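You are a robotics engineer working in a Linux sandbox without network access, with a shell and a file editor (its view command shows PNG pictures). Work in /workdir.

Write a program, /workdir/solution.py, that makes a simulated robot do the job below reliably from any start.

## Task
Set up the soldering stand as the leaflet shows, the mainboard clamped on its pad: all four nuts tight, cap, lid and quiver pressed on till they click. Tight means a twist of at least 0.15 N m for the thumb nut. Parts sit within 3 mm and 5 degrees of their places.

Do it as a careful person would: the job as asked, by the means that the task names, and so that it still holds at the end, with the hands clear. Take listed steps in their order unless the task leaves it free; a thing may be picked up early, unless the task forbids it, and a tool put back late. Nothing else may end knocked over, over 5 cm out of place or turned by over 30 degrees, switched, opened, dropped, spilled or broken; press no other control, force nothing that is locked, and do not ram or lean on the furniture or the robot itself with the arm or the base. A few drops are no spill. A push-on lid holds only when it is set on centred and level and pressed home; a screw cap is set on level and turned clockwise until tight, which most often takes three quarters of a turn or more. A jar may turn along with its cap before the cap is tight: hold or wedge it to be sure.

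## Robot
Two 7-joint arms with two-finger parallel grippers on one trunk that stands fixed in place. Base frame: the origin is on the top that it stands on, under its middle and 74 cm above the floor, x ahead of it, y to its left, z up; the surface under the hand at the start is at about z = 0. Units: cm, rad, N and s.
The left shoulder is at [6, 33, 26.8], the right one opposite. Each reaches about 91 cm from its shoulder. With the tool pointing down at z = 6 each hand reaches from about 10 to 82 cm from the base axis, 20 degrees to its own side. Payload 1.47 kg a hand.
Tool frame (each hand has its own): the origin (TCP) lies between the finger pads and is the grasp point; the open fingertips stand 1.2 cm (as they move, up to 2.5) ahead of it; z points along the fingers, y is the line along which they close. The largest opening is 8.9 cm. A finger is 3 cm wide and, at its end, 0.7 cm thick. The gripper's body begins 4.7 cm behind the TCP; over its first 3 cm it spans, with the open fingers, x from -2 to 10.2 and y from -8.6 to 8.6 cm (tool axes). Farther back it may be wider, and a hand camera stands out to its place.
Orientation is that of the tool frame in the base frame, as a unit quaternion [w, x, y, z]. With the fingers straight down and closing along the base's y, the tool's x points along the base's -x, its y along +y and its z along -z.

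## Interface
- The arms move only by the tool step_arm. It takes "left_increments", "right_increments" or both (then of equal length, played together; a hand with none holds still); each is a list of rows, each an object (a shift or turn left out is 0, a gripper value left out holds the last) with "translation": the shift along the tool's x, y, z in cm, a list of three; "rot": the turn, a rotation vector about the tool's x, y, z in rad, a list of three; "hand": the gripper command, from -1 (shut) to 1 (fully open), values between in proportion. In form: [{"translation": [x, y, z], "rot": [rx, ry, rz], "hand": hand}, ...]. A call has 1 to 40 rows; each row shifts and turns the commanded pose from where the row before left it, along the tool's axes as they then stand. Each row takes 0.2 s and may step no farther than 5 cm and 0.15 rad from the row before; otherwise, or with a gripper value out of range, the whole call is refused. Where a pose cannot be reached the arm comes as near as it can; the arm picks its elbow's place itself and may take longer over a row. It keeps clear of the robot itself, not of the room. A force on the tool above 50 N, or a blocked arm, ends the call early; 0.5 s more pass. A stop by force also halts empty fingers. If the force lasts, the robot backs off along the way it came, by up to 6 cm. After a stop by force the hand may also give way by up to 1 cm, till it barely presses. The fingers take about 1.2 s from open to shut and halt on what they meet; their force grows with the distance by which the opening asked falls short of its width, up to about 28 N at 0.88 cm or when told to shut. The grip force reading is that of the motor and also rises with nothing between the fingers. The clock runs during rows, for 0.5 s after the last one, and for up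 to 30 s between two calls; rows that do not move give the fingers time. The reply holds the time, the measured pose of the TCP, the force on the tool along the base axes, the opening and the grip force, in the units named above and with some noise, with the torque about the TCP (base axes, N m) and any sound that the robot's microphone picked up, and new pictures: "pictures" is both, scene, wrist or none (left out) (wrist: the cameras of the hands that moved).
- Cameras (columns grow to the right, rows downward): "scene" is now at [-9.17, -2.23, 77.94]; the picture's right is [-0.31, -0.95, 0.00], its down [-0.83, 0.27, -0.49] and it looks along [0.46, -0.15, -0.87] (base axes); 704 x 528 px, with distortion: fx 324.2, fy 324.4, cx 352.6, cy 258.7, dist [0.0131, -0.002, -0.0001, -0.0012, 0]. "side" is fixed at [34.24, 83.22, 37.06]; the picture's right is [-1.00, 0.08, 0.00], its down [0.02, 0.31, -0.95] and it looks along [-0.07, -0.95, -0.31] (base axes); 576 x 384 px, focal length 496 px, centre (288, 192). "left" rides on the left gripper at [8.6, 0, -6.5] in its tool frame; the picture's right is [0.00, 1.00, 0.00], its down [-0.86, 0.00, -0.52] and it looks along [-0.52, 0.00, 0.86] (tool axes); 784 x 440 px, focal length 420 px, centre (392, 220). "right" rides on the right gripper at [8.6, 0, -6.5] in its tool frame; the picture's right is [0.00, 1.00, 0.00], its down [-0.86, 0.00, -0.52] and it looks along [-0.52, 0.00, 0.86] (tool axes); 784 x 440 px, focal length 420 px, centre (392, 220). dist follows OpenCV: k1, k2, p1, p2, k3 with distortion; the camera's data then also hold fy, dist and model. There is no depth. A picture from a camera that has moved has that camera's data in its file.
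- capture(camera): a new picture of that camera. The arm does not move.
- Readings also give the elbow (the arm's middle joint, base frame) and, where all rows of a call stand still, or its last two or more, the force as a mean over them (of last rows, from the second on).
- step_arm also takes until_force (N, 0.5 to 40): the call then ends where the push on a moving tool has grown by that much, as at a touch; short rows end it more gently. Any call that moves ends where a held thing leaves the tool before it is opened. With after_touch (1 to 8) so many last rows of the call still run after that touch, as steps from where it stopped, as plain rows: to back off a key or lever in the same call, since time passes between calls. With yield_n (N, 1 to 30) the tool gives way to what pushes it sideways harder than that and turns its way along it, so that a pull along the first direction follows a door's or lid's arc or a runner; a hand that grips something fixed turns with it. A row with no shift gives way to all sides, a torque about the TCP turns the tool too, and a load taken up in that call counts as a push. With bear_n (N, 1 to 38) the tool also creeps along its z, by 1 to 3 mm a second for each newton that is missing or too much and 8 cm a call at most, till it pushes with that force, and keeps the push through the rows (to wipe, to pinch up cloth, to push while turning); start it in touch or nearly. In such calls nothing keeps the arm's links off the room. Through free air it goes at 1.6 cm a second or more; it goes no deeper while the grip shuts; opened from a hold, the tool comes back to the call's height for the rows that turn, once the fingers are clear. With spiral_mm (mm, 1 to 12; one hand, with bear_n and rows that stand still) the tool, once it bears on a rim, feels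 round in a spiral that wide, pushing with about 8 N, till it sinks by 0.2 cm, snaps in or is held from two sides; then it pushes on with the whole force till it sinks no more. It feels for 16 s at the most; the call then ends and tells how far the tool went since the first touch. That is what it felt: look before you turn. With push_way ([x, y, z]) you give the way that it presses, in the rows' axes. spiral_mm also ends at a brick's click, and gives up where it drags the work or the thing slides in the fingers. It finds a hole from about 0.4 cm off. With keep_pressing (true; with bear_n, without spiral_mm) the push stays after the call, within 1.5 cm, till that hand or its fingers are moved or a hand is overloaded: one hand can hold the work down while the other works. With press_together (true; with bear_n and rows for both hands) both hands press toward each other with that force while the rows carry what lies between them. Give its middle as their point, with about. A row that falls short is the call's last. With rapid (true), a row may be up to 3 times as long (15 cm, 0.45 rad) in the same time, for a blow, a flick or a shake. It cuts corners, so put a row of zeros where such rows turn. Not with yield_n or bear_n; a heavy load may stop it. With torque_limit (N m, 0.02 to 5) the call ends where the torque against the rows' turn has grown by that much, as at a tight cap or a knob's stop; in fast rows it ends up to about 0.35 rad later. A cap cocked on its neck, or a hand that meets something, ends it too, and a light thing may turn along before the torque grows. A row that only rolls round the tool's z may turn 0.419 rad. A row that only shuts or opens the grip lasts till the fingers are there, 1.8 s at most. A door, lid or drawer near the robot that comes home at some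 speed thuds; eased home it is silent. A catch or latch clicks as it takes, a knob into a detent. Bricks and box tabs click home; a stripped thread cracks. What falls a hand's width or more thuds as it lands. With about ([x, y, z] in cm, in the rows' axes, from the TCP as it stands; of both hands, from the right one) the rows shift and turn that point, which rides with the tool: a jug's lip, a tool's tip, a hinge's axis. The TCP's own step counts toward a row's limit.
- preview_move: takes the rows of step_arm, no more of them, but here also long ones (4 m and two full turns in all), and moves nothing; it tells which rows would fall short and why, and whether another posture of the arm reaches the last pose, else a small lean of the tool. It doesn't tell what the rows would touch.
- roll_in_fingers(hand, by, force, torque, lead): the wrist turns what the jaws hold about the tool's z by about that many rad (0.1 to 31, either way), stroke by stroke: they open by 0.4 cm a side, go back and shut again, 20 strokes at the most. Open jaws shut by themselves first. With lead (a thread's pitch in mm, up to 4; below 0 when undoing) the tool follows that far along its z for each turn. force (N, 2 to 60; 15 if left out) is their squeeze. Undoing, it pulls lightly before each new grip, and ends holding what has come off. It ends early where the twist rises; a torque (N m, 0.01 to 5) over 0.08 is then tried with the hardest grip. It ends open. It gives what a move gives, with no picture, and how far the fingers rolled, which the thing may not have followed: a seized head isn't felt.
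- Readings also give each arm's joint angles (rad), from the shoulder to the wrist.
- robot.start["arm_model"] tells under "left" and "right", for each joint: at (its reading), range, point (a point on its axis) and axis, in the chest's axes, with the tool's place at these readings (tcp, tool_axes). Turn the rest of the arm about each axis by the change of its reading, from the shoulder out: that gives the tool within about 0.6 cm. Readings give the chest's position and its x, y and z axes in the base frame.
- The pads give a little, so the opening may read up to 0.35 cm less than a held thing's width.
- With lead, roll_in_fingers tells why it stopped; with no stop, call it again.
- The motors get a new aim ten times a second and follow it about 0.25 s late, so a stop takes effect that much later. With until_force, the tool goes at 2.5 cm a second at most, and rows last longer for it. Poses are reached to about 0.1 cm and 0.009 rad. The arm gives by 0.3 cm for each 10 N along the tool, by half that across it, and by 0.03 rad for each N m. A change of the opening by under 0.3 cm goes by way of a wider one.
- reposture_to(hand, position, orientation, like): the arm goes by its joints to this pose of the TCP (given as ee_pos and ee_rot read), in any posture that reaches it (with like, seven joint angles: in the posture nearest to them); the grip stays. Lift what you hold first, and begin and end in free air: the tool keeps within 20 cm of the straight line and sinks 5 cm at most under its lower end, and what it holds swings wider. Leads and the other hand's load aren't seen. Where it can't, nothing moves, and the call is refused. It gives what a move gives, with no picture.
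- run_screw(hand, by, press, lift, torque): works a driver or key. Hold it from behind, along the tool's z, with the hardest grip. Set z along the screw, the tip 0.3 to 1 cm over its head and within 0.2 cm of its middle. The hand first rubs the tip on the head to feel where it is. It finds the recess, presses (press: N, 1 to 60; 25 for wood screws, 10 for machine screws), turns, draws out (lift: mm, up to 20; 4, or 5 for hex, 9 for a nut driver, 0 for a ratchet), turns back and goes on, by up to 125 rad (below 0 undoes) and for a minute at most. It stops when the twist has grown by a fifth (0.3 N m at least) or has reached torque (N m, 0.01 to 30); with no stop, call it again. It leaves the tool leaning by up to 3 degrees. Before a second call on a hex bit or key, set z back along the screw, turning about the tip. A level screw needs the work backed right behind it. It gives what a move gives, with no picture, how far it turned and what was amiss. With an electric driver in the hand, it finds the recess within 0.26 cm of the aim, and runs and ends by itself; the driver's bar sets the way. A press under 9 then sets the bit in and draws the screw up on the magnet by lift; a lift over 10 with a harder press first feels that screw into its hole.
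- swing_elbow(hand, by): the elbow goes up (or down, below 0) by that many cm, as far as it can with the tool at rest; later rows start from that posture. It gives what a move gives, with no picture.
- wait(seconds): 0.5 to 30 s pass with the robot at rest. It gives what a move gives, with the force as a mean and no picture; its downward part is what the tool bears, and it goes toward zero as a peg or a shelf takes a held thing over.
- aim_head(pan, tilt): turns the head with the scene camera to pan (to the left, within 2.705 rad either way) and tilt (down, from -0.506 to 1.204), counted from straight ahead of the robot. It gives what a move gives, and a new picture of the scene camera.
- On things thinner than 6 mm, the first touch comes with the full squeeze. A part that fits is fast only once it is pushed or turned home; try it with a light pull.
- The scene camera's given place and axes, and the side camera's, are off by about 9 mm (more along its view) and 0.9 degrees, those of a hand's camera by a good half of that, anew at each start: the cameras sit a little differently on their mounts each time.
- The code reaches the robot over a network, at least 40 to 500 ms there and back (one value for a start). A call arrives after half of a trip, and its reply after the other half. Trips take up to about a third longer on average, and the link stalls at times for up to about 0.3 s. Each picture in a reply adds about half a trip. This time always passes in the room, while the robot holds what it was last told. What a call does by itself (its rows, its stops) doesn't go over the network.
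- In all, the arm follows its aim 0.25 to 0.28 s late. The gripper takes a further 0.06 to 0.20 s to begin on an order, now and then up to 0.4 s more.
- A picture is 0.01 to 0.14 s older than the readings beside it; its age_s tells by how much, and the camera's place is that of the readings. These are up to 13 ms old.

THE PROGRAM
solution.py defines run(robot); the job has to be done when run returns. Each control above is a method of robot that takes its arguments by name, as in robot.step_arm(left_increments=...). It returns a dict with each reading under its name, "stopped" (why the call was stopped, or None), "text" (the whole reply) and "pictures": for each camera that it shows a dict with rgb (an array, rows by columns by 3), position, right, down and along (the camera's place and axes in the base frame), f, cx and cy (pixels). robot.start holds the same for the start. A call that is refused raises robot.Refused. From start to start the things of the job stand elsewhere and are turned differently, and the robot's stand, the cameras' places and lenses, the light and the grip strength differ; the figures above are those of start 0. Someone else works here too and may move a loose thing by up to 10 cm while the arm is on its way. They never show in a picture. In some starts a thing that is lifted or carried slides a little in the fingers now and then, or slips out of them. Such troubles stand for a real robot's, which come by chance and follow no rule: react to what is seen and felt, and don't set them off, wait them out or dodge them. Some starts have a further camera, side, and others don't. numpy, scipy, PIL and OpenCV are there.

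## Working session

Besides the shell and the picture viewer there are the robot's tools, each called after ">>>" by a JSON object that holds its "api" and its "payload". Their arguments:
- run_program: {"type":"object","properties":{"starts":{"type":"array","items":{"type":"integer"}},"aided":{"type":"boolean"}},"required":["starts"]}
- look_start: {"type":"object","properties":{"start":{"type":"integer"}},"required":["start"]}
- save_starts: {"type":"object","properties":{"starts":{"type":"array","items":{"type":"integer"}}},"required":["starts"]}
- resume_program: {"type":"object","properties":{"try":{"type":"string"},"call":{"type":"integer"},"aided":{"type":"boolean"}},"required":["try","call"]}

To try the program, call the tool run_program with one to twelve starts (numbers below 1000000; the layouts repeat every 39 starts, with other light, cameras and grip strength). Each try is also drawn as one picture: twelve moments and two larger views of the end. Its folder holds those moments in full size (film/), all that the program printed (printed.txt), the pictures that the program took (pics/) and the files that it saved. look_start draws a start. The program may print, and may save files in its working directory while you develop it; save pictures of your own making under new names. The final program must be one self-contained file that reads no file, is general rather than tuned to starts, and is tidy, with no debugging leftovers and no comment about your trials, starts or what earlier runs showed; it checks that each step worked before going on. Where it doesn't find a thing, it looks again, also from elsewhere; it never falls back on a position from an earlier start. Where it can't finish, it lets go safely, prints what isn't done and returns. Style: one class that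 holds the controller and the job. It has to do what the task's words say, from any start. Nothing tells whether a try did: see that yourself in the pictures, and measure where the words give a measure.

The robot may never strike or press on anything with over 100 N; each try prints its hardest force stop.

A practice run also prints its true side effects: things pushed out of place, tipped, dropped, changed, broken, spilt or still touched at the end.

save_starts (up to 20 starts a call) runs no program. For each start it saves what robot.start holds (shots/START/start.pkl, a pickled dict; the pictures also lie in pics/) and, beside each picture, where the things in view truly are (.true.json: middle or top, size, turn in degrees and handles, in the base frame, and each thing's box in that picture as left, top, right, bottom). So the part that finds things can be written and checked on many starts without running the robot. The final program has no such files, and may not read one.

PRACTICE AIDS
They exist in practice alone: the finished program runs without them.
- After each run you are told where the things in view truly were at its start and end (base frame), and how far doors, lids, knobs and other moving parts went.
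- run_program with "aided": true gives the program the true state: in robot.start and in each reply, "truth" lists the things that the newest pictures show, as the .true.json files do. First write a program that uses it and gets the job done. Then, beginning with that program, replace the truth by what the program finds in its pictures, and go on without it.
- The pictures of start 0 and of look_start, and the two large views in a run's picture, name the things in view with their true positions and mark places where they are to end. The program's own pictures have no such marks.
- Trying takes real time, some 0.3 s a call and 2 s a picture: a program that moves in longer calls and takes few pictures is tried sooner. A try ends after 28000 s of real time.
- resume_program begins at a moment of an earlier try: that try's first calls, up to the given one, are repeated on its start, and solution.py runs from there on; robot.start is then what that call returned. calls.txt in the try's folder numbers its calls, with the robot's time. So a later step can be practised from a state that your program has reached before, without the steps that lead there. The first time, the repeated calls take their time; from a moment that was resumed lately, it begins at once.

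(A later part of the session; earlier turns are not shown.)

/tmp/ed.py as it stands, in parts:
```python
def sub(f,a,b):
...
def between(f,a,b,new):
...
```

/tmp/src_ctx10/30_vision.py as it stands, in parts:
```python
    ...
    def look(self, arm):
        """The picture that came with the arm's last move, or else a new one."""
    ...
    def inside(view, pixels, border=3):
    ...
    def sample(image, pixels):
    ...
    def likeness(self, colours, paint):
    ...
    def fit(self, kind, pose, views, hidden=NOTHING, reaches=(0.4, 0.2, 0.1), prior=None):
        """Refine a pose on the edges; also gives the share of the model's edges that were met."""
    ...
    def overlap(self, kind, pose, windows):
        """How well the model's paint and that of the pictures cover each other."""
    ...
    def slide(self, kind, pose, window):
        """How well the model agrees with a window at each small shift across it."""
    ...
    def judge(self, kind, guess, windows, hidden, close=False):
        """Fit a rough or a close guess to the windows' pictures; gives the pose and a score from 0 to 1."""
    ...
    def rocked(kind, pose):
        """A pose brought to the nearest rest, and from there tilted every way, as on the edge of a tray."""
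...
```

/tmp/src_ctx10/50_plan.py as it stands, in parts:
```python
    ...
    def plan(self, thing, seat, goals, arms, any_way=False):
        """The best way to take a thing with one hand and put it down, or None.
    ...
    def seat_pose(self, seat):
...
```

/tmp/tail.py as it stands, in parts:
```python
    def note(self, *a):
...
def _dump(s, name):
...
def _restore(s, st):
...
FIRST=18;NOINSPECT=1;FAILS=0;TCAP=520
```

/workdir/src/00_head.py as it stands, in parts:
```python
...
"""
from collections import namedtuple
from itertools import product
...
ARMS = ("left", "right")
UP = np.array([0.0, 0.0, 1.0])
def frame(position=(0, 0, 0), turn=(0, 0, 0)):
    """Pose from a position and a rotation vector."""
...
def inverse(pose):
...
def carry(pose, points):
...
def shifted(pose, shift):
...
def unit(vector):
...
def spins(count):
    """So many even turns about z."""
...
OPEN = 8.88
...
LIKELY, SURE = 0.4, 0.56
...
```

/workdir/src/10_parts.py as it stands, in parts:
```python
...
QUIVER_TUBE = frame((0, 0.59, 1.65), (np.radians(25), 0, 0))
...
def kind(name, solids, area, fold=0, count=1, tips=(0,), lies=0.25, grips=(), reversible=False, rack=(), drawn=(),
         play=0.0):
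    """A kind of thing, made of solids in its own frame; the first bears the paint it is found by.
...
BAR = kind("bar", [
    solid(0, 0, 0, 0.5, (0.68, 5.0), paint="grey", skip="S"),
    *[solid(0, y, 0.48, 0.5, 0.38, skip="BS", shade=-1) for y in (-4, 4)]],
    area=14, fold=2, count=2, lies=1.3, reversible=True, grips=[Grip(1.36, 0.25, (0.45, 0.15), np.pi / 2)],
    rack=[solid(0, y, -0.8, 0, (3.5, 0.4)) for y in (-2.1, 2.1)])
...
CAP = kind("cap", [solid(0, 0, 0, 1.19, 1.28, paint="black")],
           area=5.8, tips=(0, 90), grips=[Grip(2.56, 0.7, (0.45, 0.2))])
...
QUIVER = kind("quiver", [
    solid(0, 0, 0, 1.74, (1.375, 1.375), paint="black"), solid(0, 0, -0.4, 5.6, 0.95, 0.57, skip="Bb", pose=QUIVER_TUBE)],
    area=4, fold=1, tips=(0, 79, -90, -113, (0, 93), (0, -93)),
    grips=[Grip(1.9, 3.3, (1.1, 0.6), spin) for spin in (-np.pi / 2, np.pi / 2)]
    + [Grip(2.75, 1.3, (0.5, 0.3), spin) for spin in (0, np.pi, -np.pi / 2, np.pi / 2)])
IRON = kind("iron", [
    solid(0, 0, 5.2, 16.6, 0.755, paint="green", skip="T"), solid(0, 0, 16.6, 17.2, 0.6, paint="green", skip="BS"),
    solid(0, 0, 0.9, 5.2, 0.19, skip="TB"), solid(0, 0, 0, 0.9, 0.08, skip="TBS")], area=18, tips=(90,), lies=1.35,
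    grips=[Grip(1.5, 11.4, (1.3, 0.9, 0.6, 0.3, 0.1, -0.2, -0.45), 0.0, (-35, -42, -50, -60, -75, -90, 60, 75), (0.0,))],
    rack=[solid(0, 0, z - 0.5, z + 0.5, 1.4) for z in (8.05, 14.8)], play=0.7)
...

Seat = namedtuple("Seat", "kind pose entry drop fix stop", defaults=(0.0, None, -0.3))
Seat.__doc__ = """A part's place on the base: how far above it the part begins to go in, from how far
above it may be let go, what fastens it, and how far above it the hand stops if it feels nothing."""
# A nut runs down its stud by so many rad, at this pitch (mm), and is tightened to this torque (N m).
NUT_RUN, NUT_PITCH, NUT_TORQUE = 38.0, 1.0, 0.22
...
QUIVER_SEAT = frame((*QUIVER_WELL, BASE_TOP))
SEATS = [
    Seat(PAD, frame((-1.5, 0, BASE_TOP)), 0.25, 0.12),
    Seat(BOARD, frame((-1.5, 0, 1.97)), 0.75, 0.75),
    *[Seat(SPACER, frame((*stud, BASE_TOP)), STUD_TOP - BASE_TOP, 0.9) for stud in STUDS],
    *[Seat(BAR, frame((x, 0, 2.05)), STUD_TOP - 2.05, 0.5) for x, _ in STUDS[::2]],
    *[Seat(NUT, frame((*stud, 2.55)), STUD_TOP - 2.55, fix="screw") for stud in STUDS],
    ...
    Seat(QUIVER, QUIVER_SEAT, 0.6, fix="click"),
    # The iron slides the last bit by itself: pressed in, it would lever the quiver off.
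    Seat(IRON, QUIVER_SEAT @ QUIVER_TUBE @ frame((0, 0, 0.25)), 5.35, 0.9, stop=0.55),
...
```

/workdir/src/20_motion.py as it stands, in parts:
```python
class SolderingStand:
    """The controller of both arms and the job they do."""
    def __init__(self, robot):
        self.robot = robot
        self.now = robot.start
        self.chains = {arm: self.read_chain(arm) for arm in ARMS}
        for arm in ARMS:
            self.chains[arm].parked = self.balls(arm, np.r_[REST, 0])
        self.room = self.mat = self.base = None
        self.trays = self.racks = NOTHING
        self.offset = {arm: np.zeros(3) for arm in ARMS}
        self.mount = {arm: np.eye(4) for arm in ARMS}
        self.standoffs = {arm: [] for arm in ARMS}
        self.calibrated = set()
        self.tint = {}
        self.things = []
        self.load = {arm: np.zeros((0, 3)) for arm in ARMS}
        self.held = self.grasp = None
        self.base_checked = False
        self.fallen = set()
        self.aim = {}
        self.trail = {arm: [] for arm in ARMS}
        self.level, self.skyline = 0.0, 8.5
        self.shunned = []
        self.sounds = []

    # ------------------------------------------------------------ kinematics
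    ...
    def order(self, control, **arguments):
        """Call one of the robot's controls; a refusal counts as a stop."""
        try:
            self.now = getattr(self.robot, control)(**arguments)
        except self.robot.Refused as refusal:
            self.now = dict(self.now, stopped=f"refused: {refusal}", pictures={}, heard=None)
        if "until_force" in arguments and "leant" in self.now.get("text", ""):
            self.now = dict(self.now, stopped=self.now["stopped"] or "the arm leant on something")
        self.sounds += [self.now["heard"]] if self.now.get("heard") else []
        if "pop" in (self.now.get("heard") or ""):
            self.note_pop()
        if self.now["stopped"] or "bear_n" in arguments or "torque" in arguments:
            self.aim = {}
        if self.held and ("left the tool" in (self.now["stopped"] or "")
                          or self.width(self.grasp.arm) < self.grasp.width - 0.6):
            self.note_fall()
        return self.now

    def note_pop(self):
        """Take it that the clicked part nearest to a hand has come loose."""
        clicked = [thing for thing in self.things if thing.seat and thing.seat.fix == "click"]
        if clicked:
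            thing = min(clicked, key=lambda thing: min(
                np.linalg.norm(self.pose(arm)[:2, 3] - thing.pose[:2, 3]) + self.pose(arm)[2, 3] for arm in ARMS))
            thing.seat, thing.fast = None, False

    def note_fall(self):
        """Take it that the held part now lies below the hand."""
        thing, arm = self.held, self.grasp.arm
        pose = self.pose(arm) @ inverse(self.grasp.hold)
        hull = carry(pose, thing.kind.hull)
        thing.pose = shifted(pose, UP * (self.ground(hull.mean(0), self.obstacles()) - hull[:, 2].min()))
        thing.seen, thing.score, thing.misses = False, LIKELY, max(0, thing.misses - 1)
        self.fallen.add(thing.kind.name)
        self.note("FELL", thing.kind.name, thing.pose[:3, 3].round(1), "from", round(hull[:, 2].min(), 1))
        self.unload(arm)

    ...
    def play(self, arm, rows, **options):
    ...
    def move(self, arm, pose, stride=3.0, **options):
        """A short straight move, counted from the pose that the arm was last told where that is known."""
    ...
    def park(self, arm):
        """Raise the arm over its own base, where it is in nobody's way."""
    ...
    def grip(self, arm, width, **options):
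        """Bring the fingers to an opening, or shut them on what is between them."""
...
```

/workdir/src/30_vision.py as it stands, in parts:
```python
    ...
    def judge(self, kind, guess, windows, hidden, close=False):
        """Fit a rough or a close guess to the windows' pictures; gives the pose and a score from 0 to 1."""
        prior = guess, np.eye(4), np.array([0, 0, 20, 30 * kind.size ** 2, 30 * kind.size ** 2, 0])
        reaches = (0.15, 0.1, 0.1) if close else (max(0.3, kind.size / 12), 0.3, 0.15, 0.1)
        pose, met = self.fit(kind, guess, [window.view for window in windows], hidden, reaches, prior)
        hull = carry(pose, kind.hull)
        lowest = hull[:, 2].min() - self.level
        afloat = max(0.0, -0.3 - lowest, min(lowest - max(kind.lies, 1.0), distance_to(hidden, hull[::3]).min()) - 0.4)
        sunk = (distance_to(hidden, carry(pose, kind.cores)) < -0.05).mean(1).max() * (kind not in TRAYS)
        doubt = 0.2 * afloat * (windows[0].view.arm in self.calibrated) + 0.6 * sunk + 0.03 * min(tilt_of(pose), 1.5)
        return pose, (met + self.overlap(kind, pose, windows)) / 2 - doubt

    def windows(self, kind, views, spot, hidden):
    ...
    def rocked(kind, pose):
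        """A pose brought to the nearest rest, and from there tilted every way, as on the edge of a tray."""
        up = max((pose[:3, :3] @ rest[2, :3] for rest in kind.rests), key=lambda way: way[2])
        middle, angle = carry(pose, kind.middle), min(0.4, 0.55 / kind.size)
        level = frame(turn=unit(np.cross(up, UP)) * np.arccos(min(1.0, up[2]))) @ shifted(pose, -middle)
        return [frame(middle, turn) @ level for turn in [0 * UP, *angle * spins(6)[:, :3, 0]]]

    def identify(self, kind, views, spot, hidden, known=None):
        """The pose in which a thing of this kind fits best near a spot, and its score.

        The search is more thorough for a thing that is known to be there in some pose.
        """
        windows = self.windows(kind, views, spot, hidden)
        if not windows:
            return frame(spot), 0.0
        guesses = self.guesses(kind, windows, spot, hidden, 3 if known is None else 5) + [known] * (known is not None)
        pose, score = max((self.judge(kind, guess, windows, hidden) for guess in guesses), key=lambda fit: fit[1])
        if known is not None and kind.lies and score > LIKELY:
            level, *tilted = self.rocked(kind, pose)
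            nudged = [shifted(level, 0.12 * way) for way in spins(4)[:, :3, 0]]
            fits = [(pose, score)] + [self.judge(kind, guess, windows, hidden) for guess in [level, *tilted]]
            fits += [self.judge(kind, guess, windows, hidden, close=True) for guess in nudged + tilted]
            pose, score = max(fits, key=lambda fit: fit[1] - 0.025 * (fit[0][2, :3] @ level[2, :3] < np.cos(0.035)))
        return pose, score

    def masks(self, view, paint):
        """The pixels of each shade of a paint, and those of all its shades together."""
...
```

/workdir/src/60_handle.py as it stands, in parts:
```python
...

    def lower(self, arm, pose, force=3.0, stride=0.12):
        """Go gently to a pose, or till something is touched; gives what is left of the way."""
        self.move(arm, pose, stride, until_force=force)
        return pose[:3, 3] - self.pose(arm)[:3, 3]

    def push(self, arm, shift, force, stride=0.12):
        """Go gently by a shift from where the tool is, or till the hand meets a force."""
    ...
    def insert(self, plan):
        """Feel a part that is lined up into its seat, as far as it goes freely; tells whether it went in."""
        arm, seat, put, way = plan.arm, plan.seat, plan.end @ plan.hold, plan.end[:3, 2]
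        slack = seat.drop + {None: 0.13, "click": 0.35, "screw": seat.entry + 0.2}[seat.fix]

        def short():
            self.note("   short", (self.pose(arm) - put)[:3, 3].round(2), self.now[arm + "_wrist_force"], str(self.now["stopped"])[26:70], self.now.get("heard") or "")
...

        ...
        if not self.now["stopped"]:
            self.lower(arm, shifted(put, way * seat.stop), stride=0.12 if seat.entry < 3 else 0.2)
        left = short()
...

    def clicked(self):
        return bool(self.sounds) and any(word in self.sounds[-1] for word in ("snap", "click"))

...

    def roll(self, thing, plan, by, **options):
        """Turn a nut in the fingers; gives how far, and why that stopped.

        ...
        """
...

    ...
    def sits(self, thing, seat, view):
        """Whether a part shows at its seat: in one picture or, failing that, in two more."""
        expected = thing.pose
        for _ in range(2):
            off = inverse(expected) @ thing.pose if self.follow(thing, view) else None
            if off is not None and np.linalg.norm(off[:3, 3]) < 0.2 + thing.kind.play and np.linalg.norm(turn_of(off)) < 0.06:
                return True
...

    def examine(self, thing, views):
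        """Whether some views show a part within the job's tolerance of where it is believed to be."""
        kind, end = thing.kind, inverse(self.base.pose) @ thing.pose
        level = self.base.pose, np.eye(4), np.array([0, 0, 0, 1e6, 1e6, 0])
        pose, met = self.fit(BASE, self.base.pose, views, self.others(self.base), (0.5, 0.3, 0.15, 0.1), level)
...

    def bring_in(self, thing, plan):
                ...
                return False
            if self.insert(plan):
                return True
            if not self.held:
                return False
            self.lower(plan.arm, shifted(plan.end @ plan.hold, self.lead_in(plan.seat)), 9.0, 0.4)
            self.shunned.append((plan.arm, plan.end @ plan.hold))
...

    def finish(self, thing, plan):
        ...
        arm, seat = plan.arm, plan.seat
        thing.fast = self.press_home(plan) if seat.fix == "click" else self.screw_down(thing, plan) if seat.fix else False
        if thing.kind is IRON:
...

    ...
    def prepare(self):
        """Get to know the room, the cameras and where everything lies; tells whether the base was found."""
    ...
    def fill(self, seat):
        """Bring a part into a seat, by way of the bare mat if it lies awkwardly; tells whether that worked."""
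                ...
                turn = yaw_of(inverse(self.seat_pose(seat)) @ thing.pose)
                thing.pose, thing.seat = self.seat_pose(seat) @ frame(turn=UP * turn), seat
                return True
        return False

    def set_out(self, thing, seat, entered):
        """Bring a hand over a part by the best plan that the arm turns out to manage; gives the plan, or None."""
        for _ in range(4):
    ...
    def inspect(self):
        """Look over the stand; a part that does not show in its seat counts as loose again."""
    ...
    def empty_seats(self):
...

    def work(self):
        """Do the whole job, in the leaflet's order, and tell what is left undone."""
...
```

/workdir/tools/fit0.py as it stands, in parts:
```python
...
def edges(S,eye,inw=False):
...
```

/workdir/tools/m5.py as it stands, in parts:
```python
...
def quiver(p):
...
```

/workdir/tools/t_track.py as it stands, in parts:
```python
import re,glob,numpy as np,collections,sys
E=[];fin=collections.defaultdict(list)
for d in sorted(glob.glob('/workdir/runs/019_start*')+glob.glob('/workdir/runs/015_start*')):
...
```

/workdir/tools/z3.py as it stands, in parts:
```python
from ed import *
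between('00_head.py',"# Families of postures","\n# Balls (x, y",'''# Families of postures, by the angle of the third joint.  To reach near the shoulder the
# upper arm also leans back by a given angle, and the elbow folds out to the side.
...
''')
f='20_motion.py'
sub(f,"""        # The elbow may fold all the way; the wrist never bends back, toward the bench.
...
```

View /workdir/view/a.png

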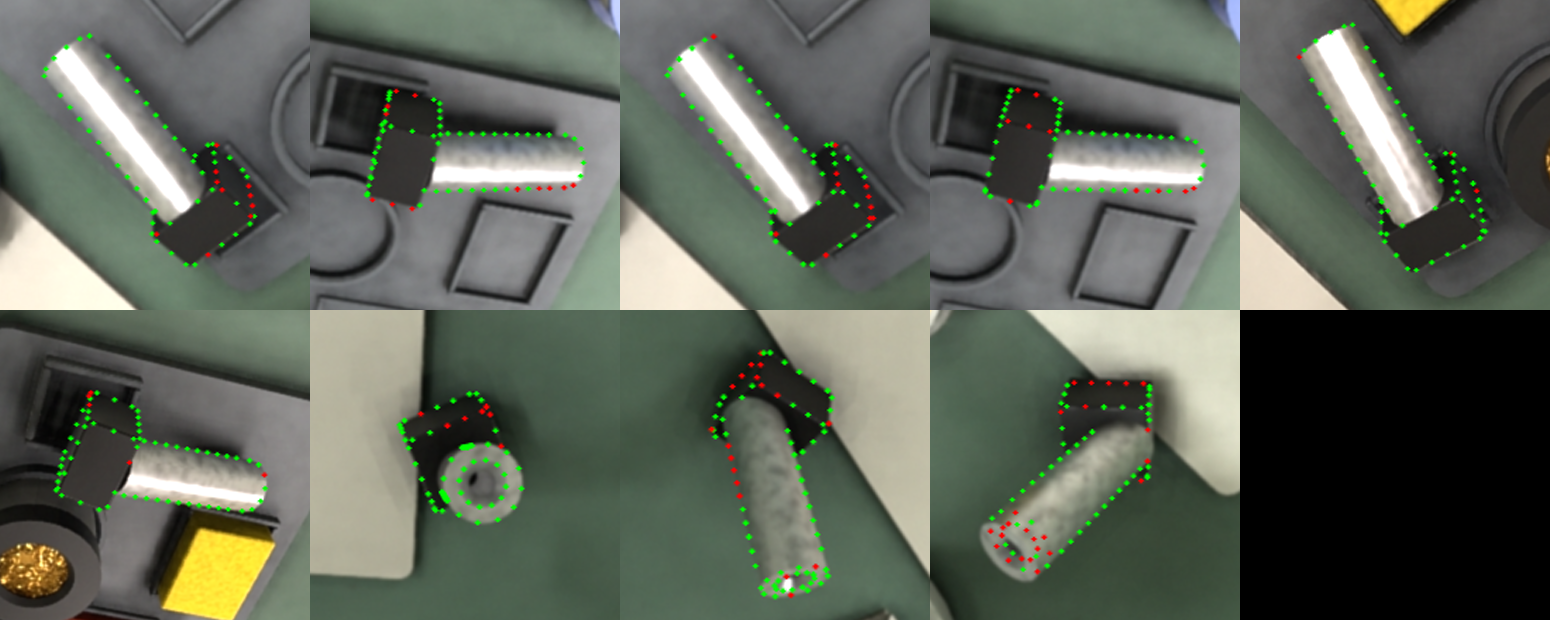

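```bash
cd /workdir/tools; cat > /tmp/e1.py <<'EOF'
from ed import *
sub('10_parts.py','(1.3, 0.9, 0.6, 0.3, 0.1, -0.2, -0.45)','(0.9, 0.6, 0.3, 0.1, -0.2, -0.45)')
sub('10_parts.py','STUD_TOP - 2.05, 0.5)','STUD_TOP - 2.05, 0.33)')
between('10_parts.py','Seat = namedtuple','# A nut runs down','''Seat = namedtuple("Seat", "kind pose entry drop fix", defaults=(0.0, None))
Seat.__doc__ = """A part's place on the base: how far above it the part begins to go in, from how far
above it may be let go, and what fastens it."""
''')
between('10_parts.py','    # The iron slides the last bit',None,'''    Seat(IRON, QUIVER_SEAT @ QUIVER_TUBE @ frame((0, 0.05, 0.25)), 5.35, 0.9),
]
# Let go, the iron leans a little farther over in its quiver.
IRON_REST = SEATS[-1].pose @ frame(UP * 2.6, (0.055, 0, 0)) @ frame(UP * -2.7)
# Asked for this opening, the fingers just hold the iron, and let it swivel and slide.
LIGHT_HOLD = 1.35
''')
sub('30_vision.py','''        return pose, (met + self.overlap(kind, pose, windows)) / 2 - doubt
''','''        # A thing that has fallen may lie on its own colour; a large one is then known by its edges.
        share = 0.75 if kind.name in self.fallen and kind.size > 2 else 0.5
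        return pose, share * met + (1 - share) * self.overlap(kind, pose, windows) - doubt
''')
sub('30_vision.py','''        return [frame(middle, turn) @ level for turn in [0 * UP, *angle * spins(6)[:, :3, 0]]]
''','''        poses = [frame(middle, turn) @ level for turn in [0 * UP, *angle * spins(6)[:, :3, 0]]]
        if kind is QUIVER:
            poses += [pose @ QUIVER_TUBE @ frame(turn=UP * turn) @ inverse(QUIVER_TUBE) for turn in (-0.6, -0.3, 0.3, 0.6)]
        return poses
''')
between('30_vision.py','''        if known is not None and kind.lies and score > LIKELY:''','''        return pose, score

    def masks''','''        before = LIKELY - 0.04
        while known is not None and kind.lies and max(LIKELY, before + 0.04) < score and before < 0.62:
            level, *tilted = self.rocked(kind, pose)
            nudged = [shifted(level, 0.12 * way) for way in spins(4)[:, :3, 0]]
            fits = [(pose, score)] + [self.judge(kind, guess, windows, hidden) for guess in [level, *tilted]]
            fits += [self.judge(kind, guess, windows, hidden, close=True) for guess in nudged + tilted]
            before = score
            pose, score = max(fits, key=lambda fit: fit[1] - 0.025 * (fit[0][2, :3] @ level[2, :3] < np.cos(0.035)))
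''')
sub('30_vision.py','''        before = LIKELY - 0.04
        while known is not None and kind.lies and max(LIKELY, before + 0.04) < score and before < 0.62:''','''        before = 0.0
        while known is not None and kind.lies and score > max(LIKELY, before + 0.04):''')
# sounds
sub('20_motion.py','''        self.sounds += [self.now["heard"]] if self.now.get("heard") else []
        if "pop" in (self.now.get("heard") or ""):
            self.note_pop()
''','''        for sound in re.findall("pop|snap|click", self.now.get("heard") or ""):
            self.note_sound(sound)
''')
between('20_motion.py','    def note_pop','    def note_fall','''    def note_sound(self, sound):
        """A pop tells that a clicked part has come loose, and a click that it has gone home."""
        clicked = [thing for thing in self.things if thing.seat and thing.seat.fix == "click"]
        if self.held and self.grasp.seat and self.grasp.seat.fix == "click":
            self.held.fast = sound != "pop"
        elif sound == "pop" and clicked:
            thing = min(clicked, key=lambda thing: min(
                np.linalg.norm(self.pose(arm)[:2, 3] - thing.pose[:2, 3]) + self.pose(arm)[2, 3] for arm in ARMS))
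            self.popped = thing, thing.seat
            thing.seat, thing.fast = None, False
        elif sound != "pop" and self.popped:
            (thing, seat), self.popped = self.popped, None
            thing.seat, thing.fast = seat, True

''')
sub('20_motion.py','        self.sounds = []\n','        self.popped = None\n')
sub('00_head.py','from collections import','import re\nfrom collections import')
sub('60_handle.py','''    def lower(self, arm, pose, force=3.0, stride=0.12):''','''    def lower(self, arm, pose, force=3.0, stride=0.12, **options):''')
sub('60_handle.py','self.move(arm, pose, stride, until_force=force)','self.move(arm, pose, stride, until_force=force, **options)')
sub('60_handle.py','shifted(put, way * seat.stop), stride','shifted(put, way * -0.3), stride')
between('60_handle.py','    def clicked(self):','    def roll(','''    def handle_front(self, plan):
        """How far from the tip of the held iron its handle seems to begin."""
        view, levels = self.look(plan.arm), np.arange(3.5, 10.5, 0.1)
        pixels = self.pixels(view, carry(view.tool @ inverse(plan.hold), np.outer(levels, UP)))
        green = (self.likeness(self.sample(view.colours, pixels[None])[0], "green") > 0.5) & self.inside(view, pixels)
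        return levels[np.argmax(ndimage.binary_opening(green, np.ones(4)))]

    def ease_grip(self, arm):
        """Let the grip go slack by degrees, which the fingers do only in rows that move."""
        self.play(arm, [{"hand": 2 * width / OPEN - 1, "translation": [0.0, 0.0, 0.011 * (-1) ** k]}
                        for k, width in enumerate(np.linspace(0.6, LIGHT_HOLD, 10).tolist())] + [{}] * 3, pictures="wrist")

    def sheathe(self, plan):
        """Slide the iron into its quiver, held so lightly that it gives way before the quiver does.

        A tip that meets the rim shows by the handle sliding back in the fingers; it is then tried to either side.
        """
        arm, seat, way = plan.arm, plan.seat, plan.end[:3, 2]
        side = unit(np.cross(way, (plan.end @ plan.hold)[:3, 1]))

        def go(height, aside, **options):
            put = shifted(plan.end @ plan.hold, way * height + side * aside)
            left = -self.lower(arm, put, 3.0, 0.2, **options) @ way
            if self.held and self.now[arm + "_gripper_force"] < 1.0:
                self.note_fall()
            self.note("   sheathe", height, aside, ((self.pose(arm) - put)[:3, 3] @ self.seat_pose(seat)[:3, :3]).round(2), self.now[arm + "_gripper_force"], str(self.now["stopped"])[:20], self.now.get("heard") or "")
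            return bool(self.held) and not self.popped and left < 0.45

        if not go(seat.entry + 0.5, 0.0):
            return False
        self.ease_grip(arm)
        for aside in (0.0, 0.45, -0.45):
            if aside and not go(seat.entry + 0.5, aside, pictures="wrist"):
                break
            front = self.handle_front(plan)
            entered = go(seat.entry - 1.0, aside, pictures="wrist")
            slid = self.handle_front(plan) - front
            self.note("   slid", round(front, 1), round(slid, 1))
            if entered and slid < 0.4:
                if all(go(height, aside / 2) for height in (3.0, 1.7, 0.3)):
                    return True
                break
            if self.popped or not self.held:
                break
            plan.hold = shifted(plan.hold, -UP * np.clip(slid, 0.0, 1.2))
        if self.held:
            go(seat.entry + 1.0, 0.0)
        if self.held:
            self.grip(arm, 0.0)
        return False

    def press_home(self, thing, plan):
        """Press a held part that is in its seat till it clicks, or else holds against a light pull."""
        arm, way = plan.arm, plan.end[:3, 2]
        for _ in range(2):
            for force in (12.0, 17.0, 22.0):
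                if self.held and not thing.fast:
                    self.push(arm, -way * (0.5 + force / 25), force, 0.08)
                    self.note("   pressed", force, (self.pose(plan.arm) - plan.end @ plan.hold)[:3, 3].round(2), self.now[plan.arm + "_wrist_force"], str(self.now["stopped"])[26:70], self.now.get("heard"))
            if thing.fast or not self.held:
                break
            self.move(arm, shifted(plan.end @ plan.hold, way * 0.45), 0.05)
            self.note("   pulled", self.now[plan.arm + "_wrist_force"], self.now.get("heard"))
            thing.fast = "pop" not in (self.now.get("heard") or "") and self.now[arm + "_wrist_force"] @ way < -4.0
            self.move(arm, plan.end @ plan.hold, 0.1)
        return thing.fast

''')
sub('60_handle.py','''        expected = thing.pose
        for _ in range(2):
''','''        expected = thing.pose
        # From above, a long thing shows too little of its tilt.
        for _ in range(0 if thing.kind in (BAR, IRON) else 2):
''')
sub('60_handle.py','''        kind, end = thing.kind, inverse(self.base.pose) @ thing.pose
        level =''','''        kind, end = thing.kind, IRON_REST if thing.kind is IRON else inverse(self.base.pose) @ thing.pose
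        level =''')
sub('60_handle.py','''            if self.insert(plan):
                return True
            if not self.held:
                return False
''','''            if self.sheathe(plan) if thing.kind is IRON else self.insert(plan):
                return True
            if not self.held or self.popped:
                return False
''')
sub('60_handle.py','self.press_home(plan) if','self.press_home(thing, plan) if')
sub('60_handle.py','''        self.sounds = []
        if entered:''','''        thing.fast = False
        if entered:''')
sub('60_handle.py','''        self.base_checked = False
        # Past''','''        self.base_checked, self.popped = False, None
        # Past''')
sub('60_handle.py','''                thing.pose, thing.seat = self.seat_pose(seat) @ frame(turn=UP * turn), seat
                return True
        return False
''','''                thing.pose, thing.seat = self.seat_pose(seat) @ frame(turn=UP * turn), seat
                return True
            if self.popped:
                break
        return False
''')
between('60_handle.py','    def work(self):',None,'''    def assemble(self):
        """Fill the empty seats in the leaflet's order, going back to any part that pops off; tells whether all are full."""
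        for _ in range(len(SEATS) + 8):
            empty = self.empty_seats()
            if not empty or not (self.fill(empty[0]) or self.popped):
                break
        return not self.empty_seats()

    def work(self):
        """Do the whole job and tell what is left undone."""
        if self.prepare() and self.assemble():
            self.inspect()
            self.assemble()
        for arm in ARMS:
            self.park(arm)
        undone = [seat.kind.name for seat in self.empty_seats()]
        print("Not done: " + ", ".join(undone) if undone else "The stand is set up.")
''')
EOF
python3 /tmp/e1.py; cd ..; grep -n "sounds\|\.stop\b" src/*.py; cat runs/019_start1*/log.txt | grep -o "heard: [a-z, ]*" | sort | uniq -c; cat runs/019_start1*/log.txt | grep "heard: .*\(snap\|click\)" | awk '{print $6}' | sort | uniq -c; grep -h "pressed" runs/019_start16[12678]/printed.txt | cut -c1-150 | head -12
```

```text
src/20_motion.py:469:            if span.stop - span.start < 40:
      4 heard: pop
     32 heard: snap
      3 heard: thud
      1 grip<let_go<finish<attempt<f
      8 insert<bring_in<attempt<fill
      3 lower<push<insert<bring_in<a
     20 lower<push<press_home<finish
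1438.6 #400    pressed 12.0 [-0.07  0.    0.11] [-0.5, -1.8, 1.8] nd): the force on the tool changed by as muc []
1441.0 #401    pressed 17.0 [-0.08 -0.05  0.  ] [-1.2, -1.2, -0.3] nd): the force on the tool changed by as muc ['snap']
1583.8 #466    pressed 12.0 [ 0.09 -0.    0.03] [0.4, 0.1, 0.4] nd): the force on the tool changed by as muc []
1586.8 #467    pressed 17.0 [ 0.07 -0.01 -0.16] [0.6, -0.7, 1.0] and): the force on the tool changed by as mu ['snap']
1783.7 #466    pressed 12.0 [0.06 0.03 0.03] [0.6, 0.6, -0.3] nd): the force on the tool changed by as muc ['snap']
1554.1 #415    pressed 12.0 [ 0.02 -0.05  0.05] [0.0, -2.4, -0.9] d): the force on the tool changed by as much ['snap']
1688.8 #487    pressed 12.0 [ 0.04 -0.04 -0.04] [0.3, -0.8, 0.4] and): the force on the tool changed by as mu ['snap']
1726.9 #507    pressed 12.0 [-0.07 -0.06  0.01] [-1.4, 0.4, 0.0] nd): the force on the tool changed by as muc ['snap']
1601.3 #415    pressed 12.0 [ 0.01 -0.01  0.08] [1.3, 0.8, -2.6] nd): the force on the tool changed by as muc ['snap']
1775.1 #500    pressed 12.0 [ 0.09 -0.02 -0.03] [-0.2, -0.3, -1.7] nd): the force on the tool changed by as muc ['snap']
```

```bash
cd /workdir/tools; cat > /tmp/e1.py <<'EOF'
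from ed import *
between('60_handle.py','''            self.note("   pulled"''','''            self.move(arm, plan.end @ plan.hold, 0.1)''','''            popped = "pop" in (self.now.get("heard") or "")
            thing.fast = not popped and self.play(arm, [{}] * 4)[arm + "_wrist_force"] @ way < -2.0
            self.note("   pulled", self.now[plan.arm + "_wrist_force"], popped)
''')
EOF
python3 /tmp/e1.py; cd ..; cat > ex8.py <<'EOF'
_fill=SolderingStand.fill;_empty=SolderingStand.empty_seats;_prep=SolderingStand.prepare;_insp=SolderingStand.inspect
def _index(seat): return [x is seat for x in SEATS].index(True)
def _fill2(s,seat):
    k=_index(seat);G=globals()
    if k not in s.dumped: _dump(s,f'state{k}.pkl');s.dumped.add(k)
    s.tag=f'{k} {seat.kind.name}';s.note('=====',s.tag)
    s.cap=min(s.end,s.now['t']+(800 if seat.fix=='screw' else G.get('SCAP',450)))
    ok=_fill(s,seat)
    if not ok: s.note('FAILED',s.tag,'popped'*bool(s.popped))
    s.cap=s.now['t']+400
    return ok
def _prep2(s):
    G=globals();s.dumped=set();s.cap=s.now['t']+400
    if 'STATE' in G: _restore(s,_pickle.loads(_zlib.decompress(_b64.b64decode(STATE))));ok=True
    else: ok=_prep(s)
    s.end=s.now['t']+G.get('TCAP',2700)
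    return ok
def _insp2(s):
    _dump(s,'state20.pkl');s.tag='inspect';s.note('===== inspect');_insp(s)
SolderingStand.fill=_fill2;SolderingStand.prepare=_prep2;SolderingStand.inspect=_insp2
SolderingStand.empty_seats=lambda s:[x for x in _empty(s) if globals().get('FIRST',0)<=_index(x)<=globals().get('LAST',99) and _index(x) not in globals().get('SKIP',())]
def run(robot):
    s=SolderingStand(robot)
    try: s.work();s.note('RESULT undone',[x.kind.name for x in s.empty_seats()])
    except TimeoutError: s.note('RESULT TIME CAP at',getattr(s,'tag',''))
    finally: print(' '*3000)
EOF
cat > ex7.py <<'EOF'

_sh=SolderingStand.sheathe
def _sh2(self,plan):
    if not hasattr(self,'injected'):
        k=int(abs(self.robot.start['left_ee_pos'][0])*100)%4;self.injected=k
        y=plan.hold[:3,1];side=unit(np.cross(UP,y))
        plan.hold=shifted(plan.hold,[0*y,.7*side,-.7*side,.42*y][k]);self.note('INJECT',k)
    return _sh(self,plan)
SolderingStand.sheathe=_sh2
EOF
cat ex8.py ex7.py > /tmp/ex.py; ./mk.sh /tmp/ex.py "" "FIRST=18;TCAP=330"; cd tools; python3 t_q.py
```

```text
022_start161 2 [ 35.5  -13.73   3.01] [ 1.17 -1.07 -1.24] 0.61 met [np.float64(0.71), np.float64(0.69)] ov 0.38
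022_start161 2 [ 35.5  -13.76   2.94] [ 1.17 -1.06 -1.25] 0.6 met [np.float64(0.7), np.float64(0.67)] ov 0.39
019_start170 2 [ 36.51 -13.85   2.95] [ 1.12 -1.17 -1.38] 0.67 met [np.float64(0.78), np.float64(0.8)] ov 0.32
019_start175 2 [ 52.46 -43.98   0.45] [-0.34 -0.07 -2.72] 0.69 met [np.float64(0.79), np.float64(0.66)] ov 0.64
020_start172 1 [ 22.7  -34.61   0.46] [ 0.21 -0.1  -2.3 ] 0.69 met [np.float64(0.76)] ov 0.62
```

```bash
cd /workdir
rm -rf /tmp/src_ctx11; cp -r src /tmp/src_ctx11
```

```text
(no output)
```

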